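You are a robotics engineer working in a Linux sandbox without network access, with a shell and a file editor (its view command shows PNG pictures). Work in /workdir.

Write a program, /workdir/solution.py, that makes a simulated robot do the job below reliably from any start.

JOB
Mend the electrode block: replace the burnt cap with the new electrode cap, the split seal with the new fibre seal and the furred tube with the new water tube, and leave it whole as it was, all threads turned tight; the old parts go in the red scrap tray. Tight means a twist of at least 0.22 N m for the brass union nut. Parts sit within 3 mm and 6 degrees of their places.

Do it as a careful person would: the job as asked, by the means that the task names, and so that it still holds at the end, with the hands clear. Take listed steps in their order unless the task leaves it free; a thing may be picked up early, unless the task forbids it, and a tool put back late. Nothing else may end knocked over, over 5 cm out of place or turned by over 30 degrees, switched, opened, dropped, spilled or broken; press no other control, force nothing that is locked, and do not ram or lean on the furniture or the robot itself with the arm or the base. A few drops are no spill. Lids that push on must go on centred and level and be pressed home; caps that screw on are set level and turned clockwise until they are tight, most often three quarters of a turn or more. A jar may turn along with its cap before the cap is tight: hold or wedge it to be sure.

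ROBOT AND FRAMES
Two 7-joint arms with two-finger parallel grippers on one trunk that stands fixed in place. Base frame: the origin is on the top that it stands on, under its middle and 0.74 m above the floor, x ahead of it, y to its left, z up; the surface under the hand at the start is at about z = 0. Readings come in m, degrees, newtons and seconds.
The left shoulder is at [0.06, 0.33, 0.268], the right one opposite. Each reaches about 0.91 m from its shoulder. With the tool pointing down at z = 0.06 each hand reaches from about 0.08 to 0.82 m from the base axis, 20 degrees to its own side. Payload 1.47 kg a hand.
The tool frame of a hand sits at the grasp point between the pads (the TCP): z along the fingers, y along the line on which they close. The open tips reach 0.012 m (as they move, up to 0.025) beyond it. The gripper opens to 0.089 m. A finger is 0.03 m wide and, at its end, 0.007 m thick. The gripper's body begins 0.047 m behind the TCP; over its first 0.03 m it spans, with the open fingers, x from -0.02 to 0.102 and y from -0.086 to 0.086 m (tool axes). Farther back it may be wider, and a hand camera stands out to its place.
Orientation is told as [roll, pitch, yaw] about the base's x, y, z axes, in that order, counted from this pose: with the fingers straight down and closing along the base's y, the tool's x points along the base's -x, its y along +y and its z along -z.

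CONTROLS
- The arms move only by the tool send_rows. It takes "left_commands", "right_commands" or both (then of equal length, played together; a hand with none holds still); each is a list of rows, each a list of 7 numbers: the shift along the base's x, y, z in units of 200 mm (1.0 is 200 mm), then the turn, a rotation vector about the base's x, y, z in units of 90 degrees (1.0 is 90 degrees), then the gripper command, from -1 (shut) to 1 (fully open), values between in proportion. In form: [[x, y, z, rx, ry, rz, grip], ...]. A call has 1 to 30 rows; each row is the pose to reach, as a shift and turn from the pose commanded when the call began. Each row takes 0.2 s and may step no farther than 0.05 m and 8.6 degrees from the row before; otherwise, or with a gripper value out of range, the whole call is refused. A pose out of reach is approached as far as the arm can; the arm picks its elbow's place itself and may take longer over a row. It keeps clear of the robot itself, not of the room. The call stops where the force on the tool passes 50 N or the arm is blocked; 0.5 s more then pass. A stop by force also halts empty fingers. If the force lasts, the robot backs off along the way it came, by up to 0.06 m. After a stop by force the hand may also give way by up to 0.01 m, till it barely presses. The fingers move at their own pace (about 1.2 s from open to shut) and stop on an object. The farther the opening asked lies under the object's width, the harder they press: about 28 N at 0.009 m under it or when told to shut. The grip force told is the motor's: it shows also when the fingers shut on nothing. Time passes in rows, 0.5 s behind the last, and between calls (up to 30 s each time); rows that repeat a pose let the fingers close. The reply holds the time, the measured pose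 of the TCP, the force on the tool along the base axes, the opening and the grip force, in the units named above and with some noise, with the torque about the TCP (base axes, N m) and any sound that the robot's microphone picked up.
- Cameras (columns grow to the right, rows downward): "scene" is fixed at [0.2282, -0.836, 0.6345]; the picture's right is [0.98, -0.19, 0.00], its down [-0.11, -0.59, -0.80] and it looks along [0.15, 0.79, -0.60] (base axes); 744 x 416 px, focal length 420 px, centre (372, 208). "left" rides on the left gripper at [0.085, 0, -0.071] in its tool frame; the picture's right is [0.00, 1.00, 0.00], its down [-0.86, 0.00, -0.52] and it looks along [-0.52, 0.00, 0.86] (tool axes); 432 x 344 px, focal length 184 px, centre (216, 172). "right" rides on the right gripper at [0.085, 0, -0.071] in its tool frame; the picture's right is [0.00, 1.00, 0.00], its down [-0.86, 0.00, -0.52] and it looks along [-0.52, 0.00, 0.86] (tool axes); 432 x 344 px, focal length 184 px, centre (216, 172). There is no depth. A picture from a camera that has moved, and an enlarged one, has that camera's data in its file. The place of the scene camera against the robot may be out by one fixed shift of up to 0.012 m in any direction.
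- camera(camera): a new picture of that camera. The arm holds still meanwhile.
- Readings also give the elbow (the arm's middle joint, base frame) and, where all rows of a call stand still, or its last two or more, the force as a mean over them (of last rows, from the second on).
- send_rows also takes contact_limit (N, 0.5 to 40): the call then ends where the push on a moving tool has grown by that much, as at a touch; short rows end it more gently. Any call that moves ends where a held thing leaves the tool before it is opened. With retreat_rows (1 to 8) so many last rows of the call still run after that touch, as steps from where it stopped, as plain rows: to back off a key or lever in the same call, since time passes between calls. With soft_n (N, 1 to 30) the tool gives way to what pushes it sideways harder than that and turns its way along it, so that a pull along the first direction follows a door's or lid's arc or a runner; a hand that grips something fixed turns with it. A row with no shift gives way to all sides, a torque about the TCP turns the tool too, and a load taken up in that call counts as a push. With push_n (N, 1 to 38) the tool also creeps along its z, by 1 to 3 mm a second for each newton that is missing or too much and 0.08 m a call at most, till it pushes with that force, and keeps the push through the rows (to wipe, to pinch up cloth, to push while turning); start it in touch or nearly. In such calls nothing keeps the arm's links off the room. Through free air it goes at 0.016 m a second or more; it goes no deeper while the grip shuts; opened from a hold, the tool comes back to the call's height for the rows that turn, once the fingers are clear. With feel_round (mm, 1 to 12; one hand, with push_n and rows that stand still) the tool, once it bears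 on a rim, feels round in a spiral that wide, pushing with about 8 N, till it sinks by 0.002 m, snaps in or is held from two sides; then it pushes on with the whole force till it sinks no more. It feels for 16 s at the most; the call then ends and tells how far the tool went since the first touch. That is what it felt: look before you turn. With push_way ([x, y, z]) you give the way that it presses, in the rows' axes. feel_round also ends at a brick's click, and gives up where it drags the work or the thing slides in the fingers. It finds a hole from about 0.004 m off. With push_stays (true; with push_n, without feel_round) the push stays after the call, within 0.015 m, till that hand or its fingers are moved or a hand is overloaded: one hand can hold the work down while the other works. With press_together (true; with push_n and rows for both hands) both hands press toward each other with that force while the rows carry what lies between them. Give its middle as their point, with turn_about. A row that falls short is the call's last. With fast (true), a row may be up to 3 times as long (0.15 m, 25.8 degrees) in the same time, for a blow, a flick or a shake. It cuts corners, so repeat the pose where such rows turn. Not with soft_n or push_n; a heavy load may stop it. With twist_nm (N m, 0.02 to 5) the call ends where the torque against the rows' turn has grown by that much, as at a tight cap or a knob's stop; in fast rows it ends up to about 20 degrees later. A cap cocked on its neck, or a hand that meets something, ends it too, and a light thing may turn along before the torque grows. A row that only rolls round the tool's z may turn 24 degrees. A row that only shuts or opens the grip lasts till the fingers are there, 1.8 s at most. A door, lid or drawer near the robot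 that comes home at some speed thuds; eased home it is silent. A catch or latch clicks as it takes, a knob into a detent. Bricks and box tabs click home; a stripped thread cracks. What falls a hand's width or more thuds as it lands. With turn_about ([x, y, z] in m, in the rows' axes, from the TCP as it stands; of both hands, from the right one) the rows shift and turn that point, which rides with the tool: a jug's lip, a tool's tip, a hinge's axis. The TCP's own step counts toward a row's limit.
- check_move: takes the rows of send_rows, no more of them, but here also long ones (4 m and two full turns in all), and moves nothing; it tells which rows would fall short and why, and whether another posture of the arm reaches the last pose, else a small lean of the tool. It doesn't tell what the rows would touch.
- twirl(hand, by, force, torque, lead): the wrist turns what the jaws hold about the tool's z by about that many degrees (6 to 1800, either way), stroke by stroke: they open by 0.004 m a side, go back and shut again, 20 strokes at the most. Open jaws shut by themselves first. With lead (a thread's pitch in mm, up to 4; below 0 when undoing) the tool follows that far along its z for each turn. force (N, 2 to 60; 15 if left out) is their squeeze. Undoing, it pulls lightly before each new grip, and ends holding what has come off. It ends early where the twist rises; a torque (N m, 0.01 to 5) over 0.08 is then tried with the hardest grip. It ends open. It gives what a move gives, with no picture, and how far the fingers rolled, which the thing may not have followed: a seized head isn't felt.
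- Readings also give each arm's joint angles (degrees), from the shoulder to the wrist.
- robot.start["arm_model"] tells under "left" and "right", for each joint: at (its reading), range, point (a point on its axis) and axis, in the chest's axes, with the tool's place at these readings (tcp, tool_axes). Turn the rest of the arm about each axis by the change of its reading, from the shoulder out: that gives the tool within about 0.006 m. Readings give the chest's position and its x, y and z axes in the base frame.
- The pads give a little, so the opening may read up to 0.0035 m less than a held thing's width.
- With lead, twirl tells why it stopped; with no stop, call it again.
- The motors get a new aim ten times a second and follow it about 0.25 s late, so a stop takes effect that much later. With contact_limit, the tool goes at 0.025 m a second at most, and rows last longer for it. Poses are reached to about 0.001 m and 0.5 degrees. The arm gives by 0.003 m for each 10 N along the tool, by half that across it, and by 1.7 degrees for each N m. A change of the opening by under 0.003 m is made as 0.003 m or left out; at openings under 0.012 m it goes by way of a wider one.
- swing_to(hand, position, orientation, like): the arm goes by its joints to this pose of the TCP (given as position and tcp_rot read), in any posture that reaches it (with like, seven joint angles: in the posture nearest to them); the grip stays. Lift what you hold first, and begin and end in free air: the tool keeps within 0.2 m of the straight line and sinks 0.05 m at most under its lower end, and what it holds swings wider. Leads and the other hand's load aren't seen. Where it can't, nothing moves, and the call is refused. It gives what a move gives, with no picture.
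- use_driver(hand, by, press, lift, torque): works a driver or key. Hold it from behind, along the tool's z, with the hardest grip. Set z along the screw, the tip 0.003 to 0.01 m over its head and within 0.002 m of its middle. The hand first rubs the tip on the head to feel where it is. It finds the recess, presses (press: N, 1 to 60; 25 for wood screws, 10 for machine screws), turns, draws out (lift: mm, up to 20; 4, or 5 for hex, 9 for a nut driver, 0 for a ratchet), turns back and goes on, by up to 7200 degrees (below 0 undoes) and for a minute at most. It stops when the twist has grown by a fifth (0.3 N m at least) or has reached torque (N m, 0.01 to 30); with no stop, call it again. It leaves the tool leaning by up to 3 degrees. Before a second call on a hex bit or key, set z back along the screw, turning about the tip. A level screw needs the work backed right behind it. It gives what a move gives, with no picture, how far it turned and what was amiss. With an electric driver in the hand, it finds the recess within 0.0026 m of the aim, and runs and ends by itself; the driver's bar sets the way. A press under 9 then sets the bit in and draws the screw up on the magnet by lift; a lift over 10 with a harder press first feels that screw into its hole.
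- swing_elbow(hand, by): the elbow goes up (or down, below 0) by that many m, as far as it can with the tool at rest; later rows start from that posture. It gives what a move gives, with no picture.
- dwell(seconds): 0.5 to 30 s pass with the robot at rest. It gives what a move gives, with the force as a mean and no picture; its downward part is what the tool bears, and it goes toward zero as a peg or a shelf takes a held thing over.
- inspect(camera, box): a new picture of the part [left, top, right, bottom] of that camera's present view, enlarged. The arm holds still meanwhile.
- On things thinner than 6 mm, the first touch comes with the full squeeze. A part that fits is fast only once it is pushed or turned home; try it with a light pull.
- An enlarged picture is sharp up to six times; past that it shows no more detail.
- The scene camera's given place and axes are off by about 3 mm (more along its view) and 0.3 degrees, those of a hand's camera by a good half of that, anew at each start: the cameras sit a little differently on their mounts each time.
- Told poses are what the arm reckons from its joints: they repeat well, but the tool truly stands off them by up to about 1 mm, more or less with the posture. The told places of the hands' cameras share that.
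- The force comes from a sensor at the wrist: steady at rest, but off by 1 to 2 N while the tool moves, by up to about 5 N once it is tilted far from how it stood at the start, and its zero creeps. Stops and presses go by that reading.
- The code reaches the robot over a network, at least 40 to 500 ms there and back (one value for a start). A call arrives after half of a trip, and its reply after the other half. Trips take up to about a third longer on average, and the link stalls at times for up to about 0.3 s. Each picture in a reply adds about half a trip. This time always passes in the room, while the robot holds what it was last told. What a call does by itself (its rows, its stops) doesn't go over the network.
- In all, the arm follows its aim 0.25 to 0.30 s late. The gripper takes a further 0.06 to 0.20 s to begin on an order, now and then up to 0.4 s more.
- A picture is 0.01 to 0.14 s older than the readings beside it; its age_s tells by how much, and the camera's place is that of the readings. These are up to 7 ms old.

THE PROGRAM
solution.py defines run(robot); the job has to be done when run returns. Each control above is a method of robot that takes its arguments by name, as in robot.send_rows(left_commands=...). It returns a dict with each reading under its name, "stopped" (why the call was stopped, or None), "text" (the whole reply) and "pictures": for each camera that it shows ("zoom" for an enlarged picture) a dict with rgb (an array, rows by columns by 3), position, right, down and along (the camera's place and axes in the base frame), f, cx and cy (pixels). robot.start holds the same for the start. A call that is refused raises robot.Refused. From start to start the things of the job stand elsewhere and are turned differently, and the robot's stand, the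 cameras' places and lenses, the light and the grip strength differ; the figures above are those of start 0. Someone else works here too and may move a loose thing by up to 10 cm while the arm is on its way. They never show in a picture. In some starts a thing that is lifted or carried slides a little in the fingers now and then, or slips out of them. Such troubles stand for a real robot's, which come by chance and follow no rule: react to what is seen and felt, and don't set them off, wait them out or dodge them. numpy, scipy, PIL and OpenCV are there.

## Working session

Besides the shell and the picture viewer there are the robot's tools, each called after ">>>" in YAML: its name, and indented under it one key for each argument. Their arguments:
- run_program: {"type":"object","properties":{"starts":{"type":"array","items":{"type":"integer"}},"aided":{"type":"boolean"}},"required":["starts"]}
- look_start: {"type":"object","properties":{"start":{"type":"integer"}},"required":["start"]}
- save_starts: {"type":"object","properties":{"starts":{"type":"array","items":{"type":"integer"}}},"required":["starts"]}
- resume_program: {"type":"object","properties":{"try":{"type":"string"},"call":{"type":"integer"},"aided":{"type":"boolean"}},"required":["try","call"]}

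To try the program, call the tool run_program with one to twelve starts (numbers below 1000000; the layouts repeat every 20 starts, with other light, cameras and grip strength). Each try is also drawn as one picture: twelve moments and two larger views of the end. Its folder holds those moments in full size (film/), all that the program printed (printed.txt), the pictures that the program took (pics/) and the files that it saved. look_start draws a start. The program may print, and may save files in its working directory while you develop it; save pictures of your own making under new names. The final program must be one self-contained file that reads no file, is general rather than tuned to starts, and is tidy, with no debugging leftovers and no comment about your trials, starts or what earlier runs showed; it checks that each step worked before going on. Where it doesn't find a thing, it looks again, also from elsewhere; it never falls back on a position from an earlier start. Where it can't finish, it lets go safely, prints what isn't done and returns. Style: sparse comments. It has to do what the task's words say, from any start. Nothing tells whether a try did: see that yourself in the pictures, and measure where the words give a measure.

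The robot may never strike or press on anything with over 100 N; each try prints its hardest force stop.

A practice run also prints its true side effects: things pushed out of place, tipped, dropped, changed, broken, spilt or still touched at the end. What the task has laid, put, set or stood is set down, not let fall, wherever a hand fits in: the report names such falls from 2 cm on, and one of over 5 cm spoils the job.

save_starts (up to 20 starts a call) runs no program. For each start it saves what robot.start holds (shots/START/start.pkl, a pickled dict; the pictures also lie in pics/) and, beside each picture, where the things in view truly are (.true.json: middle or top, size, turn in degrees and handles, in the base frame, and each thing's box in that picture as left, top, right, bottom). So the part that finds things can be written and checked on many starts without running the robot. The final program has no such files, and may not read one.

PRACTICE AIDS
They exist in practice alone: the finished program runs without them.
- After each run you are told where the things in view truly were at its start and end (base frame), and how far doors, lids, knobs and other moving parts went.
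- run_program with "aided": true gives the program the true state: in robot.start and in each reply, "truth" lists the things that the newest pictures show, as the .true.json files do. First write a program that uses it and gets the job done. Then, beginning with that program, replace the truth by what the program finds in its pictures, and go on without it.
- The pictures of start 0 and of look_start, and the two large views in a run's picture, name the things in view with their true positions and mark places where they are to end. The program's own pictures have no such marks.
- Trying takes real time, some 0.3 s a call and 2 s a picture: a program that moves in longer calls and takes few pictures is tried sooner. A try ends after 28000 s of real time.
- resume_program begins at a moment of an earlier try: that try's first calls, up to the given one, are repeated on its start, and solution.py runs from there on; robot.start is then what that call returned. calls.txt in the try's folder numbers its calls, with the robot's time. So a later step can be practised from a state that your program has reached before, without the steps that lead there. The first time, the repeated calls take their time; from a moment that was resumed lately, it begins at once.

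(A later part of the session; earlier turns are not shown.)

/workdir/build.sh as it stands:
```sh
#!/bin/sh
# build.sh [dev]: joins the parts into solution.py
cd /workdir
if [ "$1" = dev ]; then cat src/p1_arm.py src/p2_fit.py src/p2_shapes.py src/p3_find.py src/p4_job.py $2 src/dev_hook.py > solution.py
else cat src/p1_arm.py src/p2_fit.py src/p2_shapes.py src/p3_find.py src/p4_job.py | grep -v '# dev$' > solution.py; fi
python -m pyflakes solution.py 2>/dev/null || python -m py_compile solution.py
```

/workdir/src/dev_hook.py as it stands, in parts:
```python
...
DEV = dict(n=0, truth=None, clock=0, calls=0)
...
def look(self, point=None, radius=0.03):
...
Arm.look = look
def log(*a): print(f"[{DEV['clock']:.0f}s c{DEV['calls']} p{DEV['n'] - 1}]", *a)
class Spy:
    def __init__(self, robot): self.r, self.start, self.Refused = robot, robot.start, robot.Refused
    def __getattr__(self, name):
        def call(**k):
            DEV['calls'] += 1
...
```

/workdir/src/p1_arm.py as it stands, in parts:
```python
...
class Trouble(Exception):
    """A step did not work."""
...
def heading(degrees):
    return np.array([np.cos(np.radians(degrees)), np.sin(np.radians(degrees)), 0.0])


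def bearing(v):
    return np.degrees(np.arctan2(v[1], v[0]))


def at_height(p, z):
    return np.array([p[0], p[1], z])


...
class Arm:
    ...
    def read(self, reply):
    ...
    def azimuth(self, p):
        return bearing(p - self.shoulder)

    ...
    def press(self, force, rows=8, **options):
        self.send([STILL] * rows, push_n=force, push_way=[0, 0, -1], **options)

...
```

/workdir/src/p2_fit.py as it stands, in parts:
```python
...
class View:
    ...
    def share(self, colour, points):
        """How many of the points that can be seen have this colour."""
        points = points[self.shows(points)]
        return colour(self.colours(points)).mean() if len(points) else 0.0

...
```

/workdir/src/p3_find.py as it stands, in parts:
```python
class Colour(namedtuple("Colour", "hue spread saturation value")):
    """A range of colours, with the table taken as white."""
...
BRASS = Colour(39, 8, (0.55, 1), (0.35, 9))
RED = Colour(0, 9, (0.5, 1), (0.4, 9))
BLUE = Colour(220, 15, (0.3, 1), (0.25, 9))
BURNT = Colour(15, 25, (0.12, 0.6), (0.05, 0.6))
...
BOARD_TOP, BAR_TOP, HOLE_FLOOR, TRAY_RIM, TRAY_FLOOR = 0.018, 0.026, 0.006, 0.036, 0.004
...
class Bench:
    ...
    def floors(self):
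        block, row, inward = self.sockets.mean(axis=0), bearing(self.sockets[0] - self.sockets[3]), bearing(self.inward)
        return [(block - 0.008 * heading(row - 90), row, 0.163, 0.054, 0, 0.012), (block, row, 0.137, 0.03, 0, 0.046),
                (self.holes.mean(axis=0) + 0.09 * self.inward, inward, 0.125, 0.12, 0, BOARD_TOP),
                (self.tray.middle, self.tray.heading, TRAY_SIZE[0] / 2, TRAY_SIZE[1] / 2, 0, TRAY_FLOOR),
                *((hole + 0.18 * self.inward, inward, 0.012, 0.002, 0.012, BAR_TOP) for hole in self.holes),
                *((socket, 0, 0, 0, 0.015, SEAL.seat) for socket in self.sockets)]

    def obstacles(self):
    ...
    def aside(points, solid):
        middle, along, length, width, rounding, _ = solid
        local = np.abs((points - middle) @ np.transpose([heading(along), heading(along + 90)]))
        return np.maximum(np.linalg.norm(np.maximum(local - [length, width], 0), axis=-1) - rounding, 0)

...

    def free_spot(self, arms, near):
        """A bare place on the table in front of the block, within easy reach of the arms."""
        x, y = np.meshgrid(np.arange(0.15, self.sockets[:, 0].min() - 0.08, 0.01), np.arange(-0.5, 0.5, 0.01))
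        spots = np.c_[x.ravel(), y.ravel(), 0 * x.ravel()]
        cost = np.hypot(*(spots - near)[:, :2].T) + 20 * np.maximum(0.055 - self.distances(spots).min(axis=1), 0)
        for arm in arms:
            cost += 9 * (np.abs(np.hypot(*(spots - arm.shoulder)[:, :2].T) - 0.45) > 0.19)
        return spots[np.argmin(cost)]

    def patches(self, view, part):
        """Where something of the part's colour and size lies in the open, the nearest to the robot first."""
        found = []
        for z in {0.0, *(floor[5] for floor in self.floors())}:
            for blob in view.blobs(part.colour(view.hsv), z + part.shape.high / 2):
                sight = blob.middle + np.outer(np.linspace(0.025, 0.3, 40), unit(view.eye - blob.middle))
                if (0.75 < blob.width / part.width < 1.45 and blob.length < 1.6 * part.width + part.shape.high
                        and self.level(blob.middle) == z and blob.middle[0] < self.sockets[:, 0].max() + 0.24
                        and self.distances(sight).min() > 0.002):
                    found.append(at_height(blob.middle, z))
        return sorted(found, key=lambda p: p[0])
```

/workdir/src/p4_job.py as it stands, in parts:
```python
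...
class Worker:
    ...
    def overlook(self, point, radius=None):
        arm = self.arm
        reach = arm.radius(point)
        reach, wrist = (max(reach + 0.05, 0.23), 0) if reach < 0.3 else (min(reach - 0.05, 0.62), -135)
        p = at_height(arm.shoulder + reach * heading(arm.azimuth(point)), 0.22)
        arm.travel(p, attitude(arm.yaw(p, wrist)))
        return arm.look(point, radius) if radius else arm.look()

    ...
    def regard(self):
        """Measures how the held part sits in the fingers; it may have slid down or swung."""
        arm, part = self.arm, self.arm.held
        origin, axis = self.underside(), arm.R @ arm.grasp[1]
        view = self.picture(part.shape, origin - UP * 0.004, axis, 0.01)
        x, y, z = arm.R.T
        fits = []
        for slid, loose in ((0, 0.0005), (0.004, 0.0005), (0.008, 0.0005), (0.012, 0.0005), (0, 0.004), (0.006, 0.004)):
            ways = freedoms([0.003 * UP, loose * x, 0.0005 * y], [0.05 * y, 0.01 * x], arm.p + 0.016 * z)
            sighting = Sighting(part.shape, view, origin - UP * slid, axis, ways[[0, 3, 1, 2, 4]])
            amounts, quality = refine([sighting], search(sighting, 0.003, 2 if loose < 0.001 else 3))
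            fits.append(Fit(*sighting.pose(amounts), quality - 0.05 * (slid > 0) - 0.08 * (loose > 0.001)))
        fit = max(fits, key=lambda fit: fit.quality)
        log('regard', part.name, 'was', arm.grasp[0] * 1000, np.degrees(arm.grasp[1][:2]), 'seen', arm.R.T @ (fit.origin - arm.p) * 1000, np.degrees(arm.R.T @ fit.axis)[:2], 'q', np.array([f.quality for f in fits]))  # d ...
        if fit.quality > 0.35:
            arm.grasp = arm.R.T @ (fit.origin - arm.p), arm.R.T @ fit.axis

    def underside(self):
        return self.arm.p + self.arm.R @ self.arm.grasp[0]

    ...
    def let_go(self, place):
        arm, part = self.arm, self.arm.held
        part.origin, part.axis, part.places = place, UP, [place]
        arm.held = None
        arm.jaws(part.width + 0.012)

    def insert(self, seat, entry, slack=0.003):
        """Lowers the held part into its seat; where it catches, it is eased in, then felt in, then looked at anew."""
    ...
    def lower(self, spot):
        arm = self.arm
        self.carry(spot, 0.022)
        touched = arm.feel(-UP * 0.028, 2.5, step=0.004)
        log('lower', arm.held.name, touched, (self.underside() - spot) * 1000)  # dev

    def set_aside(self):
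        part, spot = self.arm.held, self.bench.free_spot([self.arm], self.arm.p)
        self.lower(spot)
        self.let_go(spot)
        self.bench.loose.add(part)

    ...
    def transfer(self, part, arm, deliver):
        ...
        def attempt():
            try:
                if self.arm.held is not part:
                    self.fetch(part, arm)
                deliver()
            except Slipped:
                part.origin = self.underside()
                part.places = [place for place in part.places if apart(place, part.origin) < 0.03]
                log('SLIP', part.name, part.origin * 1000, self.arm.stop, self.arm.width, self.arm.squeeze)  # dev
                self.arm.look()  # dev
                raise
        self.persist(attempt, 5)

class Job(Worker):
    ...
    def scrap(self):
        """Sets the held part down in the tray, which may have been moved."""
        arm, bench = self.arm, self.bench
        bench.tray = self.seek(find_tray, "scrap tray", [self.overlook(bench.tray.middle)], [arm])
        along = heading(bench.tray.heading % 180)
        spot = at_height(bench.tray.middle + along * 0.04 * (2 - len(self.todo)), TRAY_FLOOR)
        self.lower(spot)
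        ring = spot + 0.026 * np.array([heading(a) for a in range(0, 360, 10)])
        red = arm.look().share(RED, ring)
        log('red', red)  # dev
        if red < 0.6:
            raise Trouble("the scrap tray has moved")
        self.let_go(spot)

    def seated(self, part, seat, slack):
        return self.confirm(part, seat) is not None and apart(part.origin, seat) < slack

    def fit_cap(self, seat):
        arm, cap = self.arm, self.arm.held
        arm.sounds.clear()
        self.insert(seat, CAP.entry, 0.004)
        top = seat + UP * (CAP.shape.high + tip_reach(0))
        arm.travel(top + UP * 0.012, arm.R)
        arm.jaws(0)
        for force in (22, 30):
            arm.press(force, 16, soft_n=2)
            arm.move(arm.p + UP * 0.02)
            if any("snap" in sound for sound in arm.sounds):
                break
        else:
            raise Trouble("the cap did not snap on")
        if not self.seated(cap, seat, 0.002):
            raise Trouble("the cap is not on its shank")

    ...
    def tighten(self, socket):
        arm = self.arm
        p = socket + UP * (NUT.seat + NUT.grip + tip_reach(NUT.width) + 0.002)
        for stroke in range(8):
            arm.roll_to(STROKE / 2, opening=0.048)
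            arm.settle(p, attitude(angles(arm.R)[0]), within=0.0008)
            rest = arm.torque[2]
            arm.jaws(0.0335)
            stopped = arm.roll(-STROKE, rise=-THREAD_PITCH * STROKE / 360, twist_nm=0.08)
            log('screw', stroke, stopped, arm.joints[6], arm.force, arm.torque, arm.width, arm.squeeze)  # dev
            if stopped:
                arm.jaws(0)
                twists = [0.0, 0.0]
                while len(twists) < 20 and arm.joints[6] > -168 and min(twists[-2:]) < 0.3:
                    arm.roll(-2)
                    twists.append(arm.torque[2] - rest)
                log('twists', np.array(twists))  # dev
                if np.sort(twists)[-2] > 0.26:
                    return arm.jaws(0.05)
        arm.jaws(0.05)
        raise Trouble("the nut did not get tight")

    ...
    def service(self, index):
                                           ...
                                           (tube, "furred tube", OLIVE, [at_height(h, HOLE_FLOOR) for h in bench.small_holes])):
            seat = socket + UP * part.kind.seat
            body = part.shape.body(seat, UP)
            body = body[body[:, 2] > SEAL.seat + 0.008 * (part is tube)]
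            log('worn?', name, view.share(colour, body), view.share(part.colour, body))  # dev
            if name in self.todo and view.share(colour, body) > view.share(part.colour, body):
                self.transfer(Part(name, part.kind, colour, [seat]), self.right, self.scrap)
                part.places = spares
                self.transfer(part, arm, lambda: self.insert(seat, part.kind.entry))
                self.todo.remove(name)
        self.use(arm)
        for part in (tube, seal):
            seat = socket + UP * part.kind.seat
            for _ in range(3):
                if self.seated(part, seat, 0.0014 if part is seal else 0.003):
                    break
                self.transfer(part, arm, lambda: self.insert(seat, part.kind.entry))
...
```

```bash
cd /workdir && python - <<'E'
s=open('src/p3_find.py').read()
a=s.index('    def free_spot'); b=s.index('    def patches')
s=s[:a]+'''    def roomiest(self, spots, solids, room, arms, near):
        """The spot closest to near that has so much room and lies within easy reach of the arms."""
        cost = np.hypot(*(spots - near)[:, :2].T) + 20 * np.maximum(room - np.min([self.aside(spots, s) for s in solids], axis=0), 0)
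        for arm in arms:
            cost += 15 * np.maximum(np.abs(np.hypot(*(spots - arm.shoulder)[:, :2].T) - 0.425) - 0.225, 0)
        return spots[np.argmin(cost)]

    def table_spot(self, arms, near):
        x, y = np.meshgrid(np.arange(0.15, self.sockets[:, 0].min() - 0.08, 0.01), np.arange(-0.3, 0.3, 0.01))
        return self.roomiest(np.c_[x.ravel(), y.ravel(), 0 * x.ravel()], self.floors() + self.obstacles(), 0.055, arms, near)

    def tray_spot(self, arm):
        middle, along = at_height(self.tray.middle, TRAY_FLOOR), self.tray.heading
        spots = np.array([middle + heading(along) * a + heading(along + 90) * b
                          for a in np.linspace(-0.05, 0.05, 21) for b in np.linspace(-0.03, 0.03, 13)])
        return self.roomiest(spots, self.obstacles(), 0.034, [arm], middle + heading(arm.azimuth(middle)) * 0.1)

'''+s[b:]
s=s.replace("RED = Colour(0, 9, (0.5, 1), (0.4, 9))","RED = Colour(0, 9, (0.5, 1), (0.4, 9))\nSHADED_RED = RED._replace(value=(0.12, 9))")
open('src/p3_find.py','w').write(s)
s=open('src/p4_job.py').read()
s=s.replace("self.bench.free_spot([self.arm], self.arm.p)","self.bench.table_spot([self.arm], self.arm.p)")
a=s.index("        along = heading(bench.tray.heading % 180)"); b=s.index("    def seated")
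s=s[:a]+'''        part, spot = arm.held, bench.tray_spot(arm)
        self.lower(spot)
        before = spot + 0.024 * np.array([heading(bearing(arm.R[:, 0]) + a) for a in range(-50, 51, 5)])
        red = arm.look().share(SHADED_RED, before)
        log('red', red, spot * 1000)  # dev
        if red < 0.5:
            raise Trouble("the scrap tray has moved")
        self.let_go(spot)
        bench.loose.add(part)

'''+s[b:]
s=s.replace('''                    twists.append(arm.torque[2] - rest)
''','''                    twists.append(arm.torque[2] - rest)
                    if len(twists) > 5 and max(twists) < 0.07:
                        break
''')
s=s.replace("self.insert(seat, part.kind.entry))","self.insert(seat, part.kind.entry, 0.004))")
s=s.replace('''            arm.press(force, 16, soft_n=2)
''','''            arm.press(force, 16, soft_n=2)
            log('press', arm.force, (arm.p - top) * 1000)  # dev
''')
s=s.replace('''                self.arm.look()  # dev
''','''                self.arm.look()  # dev
                self.overlook(part.origin)  # dev
''')
open('src/p4_job.py','w').write(s)
s=open('src/dev_hook.py').read()
s=s.replace('''def log(*a): print(f"[{DEV['clock']:.0f}s c{DEV['calls']} p{DEV['n'] - 1}]", *a)''','''def log(*a):
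    line = ' '.join(map(str, (f"[{DEV['clock']:.0f}s c{DEV['calls']} p{DEV['n'] - 1}]", *a)))
    open('log.txt', 'a').write(line + '\\n')
    if a[0] in ('SLIP', 'NOTE') or DEV.get('loud'): print(line[:260])''')
open('src/dev_hook.py','w').write(s)
s=open('src/p4_job.py').read()
s=s.replace('''        if fit.quality > 0.35:
            arm.grasp''','''        if np.linalg.norm(fit.origin - origin) > 0.0025 or fit.quality < 0.45: log('NOTE', 'slid', part.name, arm.R.T @ (fit.origin - origin) * 1000, np.degrees(arm.R.T @ fit.axis)[:2], round(fit.quality, 2))  # dev
        if fit.quality > 0.35:
            arm.grasp''')
s=s.replace('''        log('lower', arm.held.name''','''        if abs(self.underside()[2] - spot[2]) > 0.0025: log('NOTE', 'lowered', arm.held.name, touched, (self.underside() - spot) * 1000)  # dev
        log('lower', arm.held.name''')
open('src/p4_job.py','w').write(s)
E
./build.sh dev
```

```text
(no output)
```

>>> run_program:
  starts: [26,27,28,29]

```text
start 26: the program ran to its end; ended at 207 s after 101 calls; force stops 0; side effects: block nut1 is still touched; picture: runs/025_start26/film.png
truly, at the start (base frame, m): electrode shank middle [0.35, 0.205, 0.081], turned -90.0 degrees; fibre seal middle [0.26, 0.5, 0.028], turned -95.0 degrees; electrode shank middle [0.35, 0.135, 0.081], turned -90.0 degrees; water tube middle [0.377, 0.43, 0.032], turned -95.0 degrees; electrode shank middle [0.35, 0.065, 0.081], turned -90.0 degrees; electrode shank middle [0.35, -0.005, 0.081], turned -90.0 degrees; brass union nut middle [0.35, 0.205, 0.065], turned -90.0 degrees; brass union nut middle [0.35, 0.135, 0.065], turned -90.0 degrees; electrode cap middle [0.35, 0.135, 0.117], turned -90.0 degrees; brass union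 nut middle [0.35, 0.065, 0.065], turned -90.0 degrees; electrode cap middle [0.35, 0.065, 0.117], turned -90.0 degrees; brass union nut middle [0.35, -0.005, 0.065], turned -90.0 degrees; electrode cap middle [0.35, -0.005, 0.117], turned -90.0 degrees; burnt cap middle [0.35, 0.205, 0.117], turned -90.0 degrees; service card middle [0.619, -0.1, 0.076], turned -90.0 degrees; grey parts board middle [0.465, -0.21, 0.013], turned -90.0 degrees
truly, at the end (base frame, m): electrode shank middle [0.35, 0.205, 0.081], turned -90.0 degrees; fibre seal middle [0.26, 0.5, 0.028], turned -95.0 degrees; electrode shank middle [0.35, 0.135, 0.081], turned -90.0 degrees; water tube middle [0.377, 0.43, 0.032], turned -95.0 degrees; electrode shank middle [0.35, 0.065, 0.081], turned -90.0 degrees; electrode shank middle [0.35, -0.005, 0.081], turned -90.0 degrees; brass union nut middle [0.35, 0.205, 0.065], turned -90.0 degrees; electrode cap middle [0.35, 0.205, 0.117], turned -119.0 degrees; brass union nut middle [0.155, 0.593, 0.278], turned 176.0 degrees; electrode cap middle [0.35, 0.135, 0.117], turned -90.0 degrees; brass union nut middle [0.35, 0.065, 0.065], turned -90.0 degrees; electrode cap middle [0.35, 0.065, 0.117], turned -90.0 degrees; brass union nut middle [0.35, -0.005, 0.065], turned -90.0 degrees; electrode cap middle [0.35, -0.005, 0.117], turned -90.0 degrees; burnt cap middle [0.256, -0.186, 0.015], turned -106.0 degrees; split seal middle [0.35, 0.135, 0.064], turned -90.0 degrees
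Trying again: the left arm did not get to [0.23 0.13 0.05].
Trying again: the left arm did not get to [0.23 0.13 0.05].
Trying again: the left arm did not get to [0.23 0.13 0.05].
Trying again: the left arm did not get to [0.23 0.13 0.05].
Stopped: the left arm did not get to [0.23 0.13 0.05].
Not replaced: split seal, furred tube
While stopping: the left arm did not get to [0.23 0.13 0.05].

start 27: the program ran to its end; ended at 185 s after 93 calls; force stops 0; side effects: block nut1 is still touched; picture: runs/025_start27/film.png
truly, at the start (base frame, m): electrode shank middle [0.4, 0.005, 0.081], turned -90.0 degrees; fibre seal middle [0.233, 0.302, 0.028], turned -107.0 degrees; electrode shank middle [0.4, -0.065, 0.081], turned -90.0 degrees; water tube middle [0.332, 0.209, 0.032], turned -107.0 degrees; electrode shank middle [0.4, -0.135, 0.081], turned -90.0 degrees; electrode shank middle [0.4, -0.205, 0.081], turned -90.0 degrees; brass union nut middle [0.4, 0.005, 0.065], turned -90.0 degrees; electrode cap middle [0.502, -0.174, 0.011], turned -145.0 degrees; brass union nut middle [0.4, -0.065, 0.065], turned -90.0 degrees; electrode cap middle [0.4, -0.065, 0.117], turned -90.0 degrees; brass union nut middle [0.4, -0.135, 0.065], turned -90.0 degrees; electrode cap middle [0.4, -0.135, 0.117], turned -90.0 degrees; brass union nut middle [0.4, -0.205, 0.065], turned -90.0 degrees; electrode cap middle [0.4, -0.205, 0.117], turned -90.0 degrees; burnt cap middle [0.4, 0.005, 0.117], turned -90.0 degrees; scrap tray top [0.23, -0.37, 0.004], turned -89.0 degrees
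truly, at the end (base frame, m): electrode shank middle [0.4, 0.005, 0.081], turned -90.0 degrees; fibre seal middle [0.233, 0.302, 0.028], turned -107.0 degrees; electrode shank middle [0.4, -0.065, 0.081], turned -90.0 degrees; water tube middle [0.332, 0.209, 0.032], turned -107.0 degrees; electrode shank middle [0.4, -0.135, 0.081], turned -90.0 degrees; electrode shank middle [0.4, -0.205, 0.081], turned -90.0 degrees; brass union nut middle [0.4, 0.005, 0.065], turned -90.0 degrees; electrode cap middle [0.4, 0.005, 0.117], turned -175.0 degrees; brass union nut middle [0.327, -0.072, 0.167], turned 55.0 degrees; electrode cap middle [0.4, -0.065, 0.117], turned -90.0 degrees; brass union nut middle [0.4, -0.135, 0.065], turned -90.0 degrees; electrode cap middle [0.4, -0.135, 0.117], turned -90.0 degrees; brass union nut middle [0.4, -0.205, 0.065], turned -90.0 degrees; electrode cap middle [0.4, -0.205, 0.117], turned -90.0 degrees; burnt cap middle [0.253, -0.395, 0.015], turned 130.0 degrees; red scrap tray middle [0.23, -0.37, 0.018], turned -89.0 degrees
[72s c30 p9] NOTE lowered burnt cap False [ 0.59  0.13 13.01]
Trying again: the left arm did not get to [ 0.28 -0.07  0.05].
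Trying again: the left arm did not get to [ 0.28 -0.07  0.05].
Trying again: the left arm did not get to [ 0.28 -0.07  0.05].
Trying again: the left arm did not get to [ 0.28 -0.07  0.05].
Stopped: the left arm did not get to [ 0.28 -0.07  0.05].
Not replaced: split seal, furred tube
While stopping: the left arm did not get to [ 0.28 -0.07  0.05].
While stopping: the left arm refused a move (it found no way there; nothing moved).

start 28: the program ran to its end; ended at 481 s after 250 calls; force stops 0; side effects: none; picture: runs/025_start28/film.png
truly, at the start (base frame, m): electrode shank middle [0.4, 0.155, 0.081], turned -90.0 degrees; fibre seal middle [0.329, 0.439, 0.028], turned -86.0 degrees; electrode shank middle [0.4, 0.085, 0.081], turned -90.0 degrees; water tube middle [0.455, 0.387, 0.032], turned -86.0 degrees; electrode shank middle [0.4, 0.015, 0.081], turned -90.0 degrees; electrode shank middle [0.4, -0.055, 0.081], turned -90.0 degrees; brass union nut middle [0.4, 0.155, 0.065], turned -90.0 degrees; electrode cap middle [0.17, 0.376, 0.011], turned -38.0 degrees; brass union nut middle [0.4, 0.085, 0.065], turned -90.0 degrees; electrode cap middle [0.4, 0.085, 0.117], turned -90.0 degrees; brass union nut middle [0.4, 0.015, 0.065], turned -90.0 degrees; electrode cap middle [0.4, 0.015, 0.117], turned -90.0 degrees; brass union nut middle [0.4, -0.055, 0.065], turned -90.0 degrees; electrode cap middle [0.4, -0.055, 0.117], turned -90.0 degrees; burnt cap middle [0.4, 0.155, 0.117], turned -90.0 degrees; scrap tray top [0.233, -0.185, 0.004], turned -94.0 degrees
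truly, at the end (base frame, m): electrode shank middle [0.4, 0.085, 0.081], turned -110.0 degrees; water tube middle [0.455, 0.387, 0.032], turned -86.0 degrees; electrode shank middle [0.4, 0.015, 0.081], turned -90.0 degrees; electrode shank middle [0.4, -0.055, 0.081], turned -90.0 degrees; brass union nut middle [0.4, 0.085, 0.065], turned 103.0 degrees; electrode cap middle [0.453, 0.344, 0.029], turned -88.0 degrees; brass union nut middle [0.4, 0.015, 0.065], turned -90.0 degrees; electrode cap middle [0.4, 0.015, 0.117], turned -90.0 degrees; brass union nut middle [0.4, -0.055, 0.065], turned -90.0 degrees; electrode cap middle [0.4, -0.055, 0.117], turned -90.0 degrees; burnt cap middle [0.257, -0.146, 0.015], turned -125.0 degrees; split seal middle [0.254, -0.192, 0.006], turned -72.0 degrees; scrap tray top [0.234, -0.184, 0.004], turned -94.0 degrees; red scrap tray middle [0.234, -0.184, 0.018], turned -94.0 degrees; service card middle [0.669, -0.15, 0.076], turned -90.0 degrees; grey parts board middle [0.515, -0.26, 0.013], turned -90.0 degrees
[323s c162 p40] SLIP shank [518.52 331.57  26.72]  0.0196 0.1
Trying again: the shank slipped out of the fingers.
[339s c173 p44] NOTE slid shank [ 0.52  0.36 -0.02] [-0.57  0.37] 0.36
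Trying again: the fingers met something at the nut.
Trying again: the fingers met something at the nut.
Trying again: the fingers met something at the nut.
Trying again: the fingers met something at the nut.
Stopped: the fingers met something at the nut.
Not replaced: furred tube
While stopping: the left arm refused a move (it found no way there; nothing moved).

start 29: the program ran to its end; ended at 655 s after 340 calls; force stops 0; side effects: none; picture: runs/025_start29/film.png
truly, at the start (base frame, m): electrode shank middle [0.4, 0.105, 0.081], turned -90.0 degrees; fibre seal middle [0.322, 0.337, 0.028], turned -71.0 degrees; electrode shank middle [0.4, 0.035, 0.081], turned -90.0 degrees; water tube middle [0.457, 0.319, 0.032], turned -71.0 degrees; electrode shank middle [0.4, -0.035, 0.081], turned -90.0 degrees; electrode shank middle [0.4, -0.105, 0.081], turned -90.0 degrees; brass union nut middle [0.4, 0.105, 0.065], turned -90.0 degrees; electrode cap middle [0.547, -0.096, 0.011], turned 77.0 degrees; brass union nut middle [0.4, 0.035, 0.065], turned -90.0 degrees; electrode cap middle [0.4, 0.035, 0.117], turned -90.0 degrees; brass union nut middle [0.4, -0.035, 0.065], turned -90.0 degrees; electrode cap middle [0.4, -0.035, 0.117], turned -90.0 degrees; brass union nut middle [0.4, -0.105, 0.065], turned -90.0 degrees; electrode cap middle [0.4, -0.105, 0.117], turned -90.0 degrees; burnt cap middle [0.4, 0.105, 0.117], turned -90.0 degrees; scrap tray top [0.343, -0.324, 0.004], turned -92.0 degrees
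truly, at the end (base frame, m): electrode shank middle [0.4, 0.105, 0.081], turned -90.0 degrees; fibre seal middle [0.4, 0.035, 0.064], turned 135.0 degrees; electrode shank middle [0.4, 0.035, 0.081], turned -113.0 degrees; water tube middle [0.4, -0.035, 0.056], turned -116.0 degrees; electrode shank middle [0.4, -0.035, 0.081], turned -119.0 degrees; electrode shank middle [0.4, -0.105, 0.081], turned -90.0 degrees; brass union nut middle [0.4, 0.105, 0.065], turned -90.0 degrees; electrode cap middle [0.4, 0.105, 0.117], turned 95.0 degrees; brass union nut middle [0.4, 0.035, 0.065], turned 116.0 degrees; electrode cap middle [0.4, 0.035, 0.117], turned -113.0 degrees; brass union nut middle [0.4, -0.035, 0.065], turned 106.0 degrees; electrode cap middle [0.4, -0.035, 0.117], turned -119.0 degrees; brass union nut middle [0.4, -0.105, 0.065], turned -90.0 degrees; electrode cap middle [0.4, -0.105, 0.117], turned -90.0 degrees; burnt cap middle [0.366, -0.319, 0.015], turned -125.0 degrees; split seal middle [0.364, -0.364, 0.006], turned -124.0 degrees
[514s c257 p48] NOTE lowered furred tube True [ 0.43  0.65 -2.75]
```

```bash
cd /workdir && ls && ls runs | tail -20 && wc -l src/*
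```

```text
__pycache__
build.sh
keep
pics
runs
shots
solution.py
src
start0
tmp
012_start0
012_start1
013_start0
014_start0
015_start8
016_start22
017_start22
018_start21
018_start23
019_start23
020_start23
021_start23
022_start23
023_start24
024_start24
024_start25
025_start26
025_start27
025_start28
025_start29
  148 src/aided_job.py
   91 src/dev_base.py
   36 src/dev_hook.py
    9 src/dev_resume.py
  262 src/p1_arm.py
  209 src/p2_fit.py
   27 src/p2_shapes.py
  164 src/p3_find.py
  462 src/p4_job.py
 1408 total
```

```bash
cd /workdir && cat src/p1_arm.py
```

```text
"""Mends the electrode block: a new cap on socket 1, a new seal in 2 and a new tube in 3."""
from collections import namedtuple
from itertools import chain, combinations

import cv2
import numpy as np
from scipy import ndimage
from scipy.spatial.transform import Rotation

UP = np.array([0.0, 0.0, 1.0])
DOWN = np.diag([-1.0, 1.0, -1.0])
STILL = np.zeros(3), np.zeros(3)
FULL_OPENING = 0.0888
NEAR, FAR = 0.19, 0.69

Blob = namedtuple("Blob", "middle length width heading")
Fit = namedtuple("Fit", "origin axis quality")


class Trouble(Exception):
    """A step did not work."""


class Slipped(Trouble):
    """The held part has left the fingers."""


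def unit(v):
    return v / np.linalg.norm(v, axis=-1, keepdims=True)


def wrap(degrees):
    return (degrees + 180) % 360 - 180


def heading(degrees):
    return np.array([np.cos(np.radians(degrees)), np.sin(np.radians(degrees)), 0.0])


def bearing(v):
    return np.degrees(np.arctan2(v[1], v[0]))


def at_height(p, z):
    return np.array([p[0], p[1], z])


def apart(a, b):
    return np.hypot(a[0] - b[0], a[1] - b[1])


def turned(vector):
    return Rotation.from_rotvec(vector).as_matrix()


def aligning(a, b):
    """The least turn that takes one direction into another."""
    normal = np.cross(a, b)
    return turned(normal * np.arctan2(np.linalg.norm(normal), a @ b) / max(np.linalg.norm(normal), 1e-9))


def attitude(yaw, pitch=0.0, roll=0.0):
    return Rotation.from_euler("xyz", [roll, pitch, yaw], degrees=True).as_matrix() @ DOWN


def angles(R):
    """Yaw, pitch and roll of a tool attitude."""
    return Rotation.from_matrix(R @ DOWN.T).as_euler("xyz", degrees=True)[::-1]


def tip_reach(opening):
    """How far the fingertips stand beyond the TCP."""
    return np.interp(opening, [0, 0.008, 0.02, 0.03, 0.038, 0.046, 0.06, 0.075, FULL_OPENING],
                     [0.0244, 0.0252, 0.0254, 0.0252, 0.0244, 0.0235, 0.021, 0.0174, 0.0127])


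class Arm:
    def __init__(self, robot, side):
        self.robot, self.side = robot, side
        self.sign = 1 if side == "left" else -1
        self.model = {k: np.array(v, float) for k, v in robot.start["arm_model"][side].items()}
        self.chest = np.array(robot.start["chest position"])
        self.shoulder = self.model["point"][0] + self.chest
        self.opening = FULL_OPENING
        self.held, self.grasp = None, None
        self.mount, self.sounds = np.zeros(6), []
        self.read(robot.start)
        self.first_view = View(robot.start["pictures"][side], self)

    def read(self, reply):
        def value(name):
            return np.array(reply[f"{self.side}_{name}"], float)
        self.p, self.R = value("position"), attitude(*value("tcp_rot")[::-1])
        self.force, self.torque = value("wrist_force"), value("wrist_torque")
        self.width, self.squeeze = float(value("gripper_width")), float(value("grip_force"))
        self.joints, self.elbow = value("joint angles"), value("elbow")
        self.stop = reply["stopped"] or ""
        self.sounds += [line for line in reply["text"].splitlines() if line.startswith("heard")]

    def call(self, control, **arguments):
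        try:
            self.read(getattr(self.robot, control)(**arguments))
        except self.robot.Refused as refusal:
            raise Trouble(f"the {self.side} arm refused a move ({refusal})") from None
        if self.held and ("left the tool" in self.stop or self.squeeze < 2 or self.width < self.held.width - 0.006):
            part, self.held = self.held, None
            raise Slipped(f"the {part.name} slipped out of the fingers")

    def azimuth(self, p):
        return bearing(p - self.shoulder)

    def radius(self, p):
        return apart(p, self.shoulder)

    def wrist(self, p, yaw):
        """The last joint's angle for this yaw, with the elbow up; its range ends at 175 degrees."""
        return wrap(180 + self.sign * (yaw - self.azimuth(p)))

    def yaw(self, p, wrist):
        return self.azimuth(p) + self.sign * (wrist - 180)

    def twisted(self):
        """Whether the elbow has wandered far to one side."""
        return abs((self.elbow - self.shoulder) @ heading(self.azimuth(self.p) + 90)) > 0.17

    def forward(self, joints):
        R, shift, axes, points = np.eye(3), np.zeros(3), [], []
        for axis, point, angle in zip(self.model["axis"], self.model["point"], np.radians(joints - self.model["at"])):
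            axes.append(R @ axis)
            points.append(R @ point + shift)
            step = turned(unit(axis) * angle)
            shift, R = shift + R @ (point - step @ point), R @ step
        p = R @ self.model["tcp"] + shift
        jacobian = np.vstack([np.cross(axes, p - np.array(points)).T, np.transpose(axes)])
        return p + self.chest, R @ self.model["tool_axes"].T, jacobian

    def posture(self, p, R):
        """Joint angles with the elbow up, or None where these do not reach the pose."""
        joints = np.array([-self.sign * self.azimuth(p), 0, 0, 120, 0, 60, self.wrist(p, angles(R)[0])])
        free = [0, 1, 3, 4, 5, 6]
        for _ in range(60):
            here, axes, J = self.forward(joints)
            error = np.r_[p - here, Rotation.from_matrix(R @ axes.T).as_rotvec()]
            if np.linalg.norm(error) < 2e-4:
                joints[6] = wrap(joints[6])
                low, high = self.model["range"].T
                return joints if np.all((joints > low + 1) & (joints < high - 1)) else None
            J = J[:, free]
            joints[free] += np.clip(np.degrees(J.T @ np.linalg.solve(J @ J.T + 1e-4 * np.eye(6), error)), -15, 15)
        return None

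    def swing(self, p, R):
        like = self.posture(p, R)
        options = {} if like is None else {"like": like.tolist()}
        self.call("swing_to", hand=self.side, position=p.tolist(), orientation=angles(R)[::-1].tolist(), **options)

    def send(self, steps, **options):
        """Plays (shift in m, turn in degrees) steps, each counted from the present pose."""
        grip = float(np.clip(2 * self.opening / FULL_OPENING - 1, -1, 1))
        rows = [[*map(float, np.divide(shift, 0.2)), *map(float, np.divide(turn, 90)), grip] for shift, turn in steps]
        self.call("send_rows", **{f"{self.side}_commands": rows}, **options)
        return bool(self.stop)

    def follow(self, poses, **options):
        """Runs through the poses and tells whether something stopped the arm."""
        for first in range(0, len(poses), 30):
            steps = [(p - self.p, Rotation.from_matrix(R @ self.R.T).as_rotvec(degrees=True))
                     for p, R in poses[first:first + 30]]
            if self.send(steps, **options):
                return True
        return False

    def line(self, start, end, step):
        (p0, R0), (p1, R1) = start, end
        turn = Rotation.from_matrix(R1 @ R0.T).as_rotvec()
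        count = int(max(1, np.ceil(np.linalg.norm(p1 - p0) / step), np.ceil(np.degrees(np.linalg.norm(turn)) / 8)))
        return [(p0 + (p1 - p0) * t, turned(turn * t) @ R0) for t in np.arange(1, count + 1) / count]

    def move(self, p, R=None, step=0.03, **options):
        return self.follow(self.line((self.p, self.R), (p, self.R if R is None else R), step), **options)

    def arc(self, start, end):
        """Poses round the shoulder that keep the last joint within its range."""
        def polar(p, R):
            yaw, pitch, roll = angles(R)
            return np.array([self.azimuth(p), self.radius(p), p[2], self.wrist(p, yaw), pitch, roll])

        def pose(v):
            p = at_height(self.shoulder + v[1] * heading(v[0]), v[2])
            return p, attitude(self.yaw(p, v[3]), v[4], v[5])
        a, b = polar(*start), polar(*end)
        d = b - a
        length = np.linalg.norm([np.radians(d[0]) * max(a[1], b[1]), d[1], d[2]])
        turn = np.linalg.norm([d[0] + self.sign * d[3], d[4], d[5]])
        count = int(max(1, np.ceil(length / 0.04), np.ceil(turn / 8)))
        return [pose(a + d * t) for t in np.arange(1, count + 1) / count]

    def lean(self, p):
        """The tilt that lets the tool reach a point close to its own base or far from it."""
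        degrees = np.interp(self.radius(p), [0.09, NEAR, FAR, 0.82], [26, 0, 0, -30])
        return turned(heading(self.azimuth(p) + 90) * np.radians(degrees))

    def aloft(self, p):
        """The point over p from which the hand and its load pass above everything."""
        hang = (self.R @ self.grasp[0])[2] if self.held else 0.0
        radius = np.clip(self.radius(p), NEAR + 0.01, FAR + 0.01)
        return at_height(self.shoulder + radius * heading(self.azimuth(p)), max(p[2], 0.152 + max(-hang, 0.026)))

    def travel(self, p, R):
        here, rise, over = (self.p, self.R), (self.aloft(self.p), self.R), (self.aloft(p), R)
        if apart(p, self.p) < 0.02 and self.askew(R) < 17:
            poses = self.line(here, (p, R), 0.025)
        else:
            poses = self.line(here, rise, 0.025) + self.arc(rise, over) + self.line(over, (p, R), 0.03)
        if self.follow(poses) or np.linalg.norm(self.p - p) > 0.006 or self.askew(R) > 3:
            raise Trouble(f"the {self.side} arm did not get to {np.round(p, 3)}")

    def askew(self, R):
        return np.degrees(Rotation.from_matrix(R @ self.R.T).magnitude())

    def settle(self, target, R, point=(0, 0, 0), within=0.0005):
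        """Brings a point of the tool exactly to the target."""
        for _ in range(4):
            aim = R if self.askew(R) > 0.7 else self.R
            if aim is self.R and np.abs(target - self.p - aim @ point).max() < within:
                return
            self.move(target - aim @ point, aim)

    def feel(self, shift, limit=3.0, step=0.003):
        """Moves until something is touched and tells whether it was."""
        return self.move(self.p + shift, step=step, contact_limit=limit)

    def press(self, force, rows=8, **options):
        self.send([STILL] * rows, push_n=force, push_way=[0, 0, -1], **options)

    def roll(self, degrees, rise=0.0, opening=None, **options):
        """Turns the tool about its own axis, counter-clockwise seen from above, once the jaws are set."""
        count, back = int(abs(degrees) / 23) + 1, -self.R[:, 2]
        steps = [(back * rise * t, back * degrees * t) for t in np.arange(1, count + 1) / count]
        if opening is not None:
            self.opening, steps = opening, [STILL] + steps
        return self.send(steps, **options)

    def roll_to(self, wrist, **options):
        return self.roll(self.sign * (wrist - self.joints[6]), **options)

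    def jaws(self, opening):
        self.opening = opening
        self.send([STILL])

    def look(self, point=None, radius=0.03):
        """A wide picture, or an enlarged one of what lies within the radius of a point."""
        if point is None:
            return View(self.robot.camera(camera=self.side)["pictures"][self.side], self, self.first_view.white)
        view = self.first_view
        p, R, _ = view.hand
        point = p + R @ self.R.T @ (point - self.p)
        size = np.array(view.rgb.shape[1::-1])
        half = size * np.clip(view.f * radius / ((point - view.eye) @ view.axes[2]) / size[1], 1 / 12, 1 / 2)
        middle = np.clip(view.project(point), half, size - half)
        box = np.round(np.r_[middle - half, middle + half]).astype(int).tolist()
        return View(self.robot.inspect(camera=self.side, box=box)["pictures"]["zoom"], self, view.white)
```

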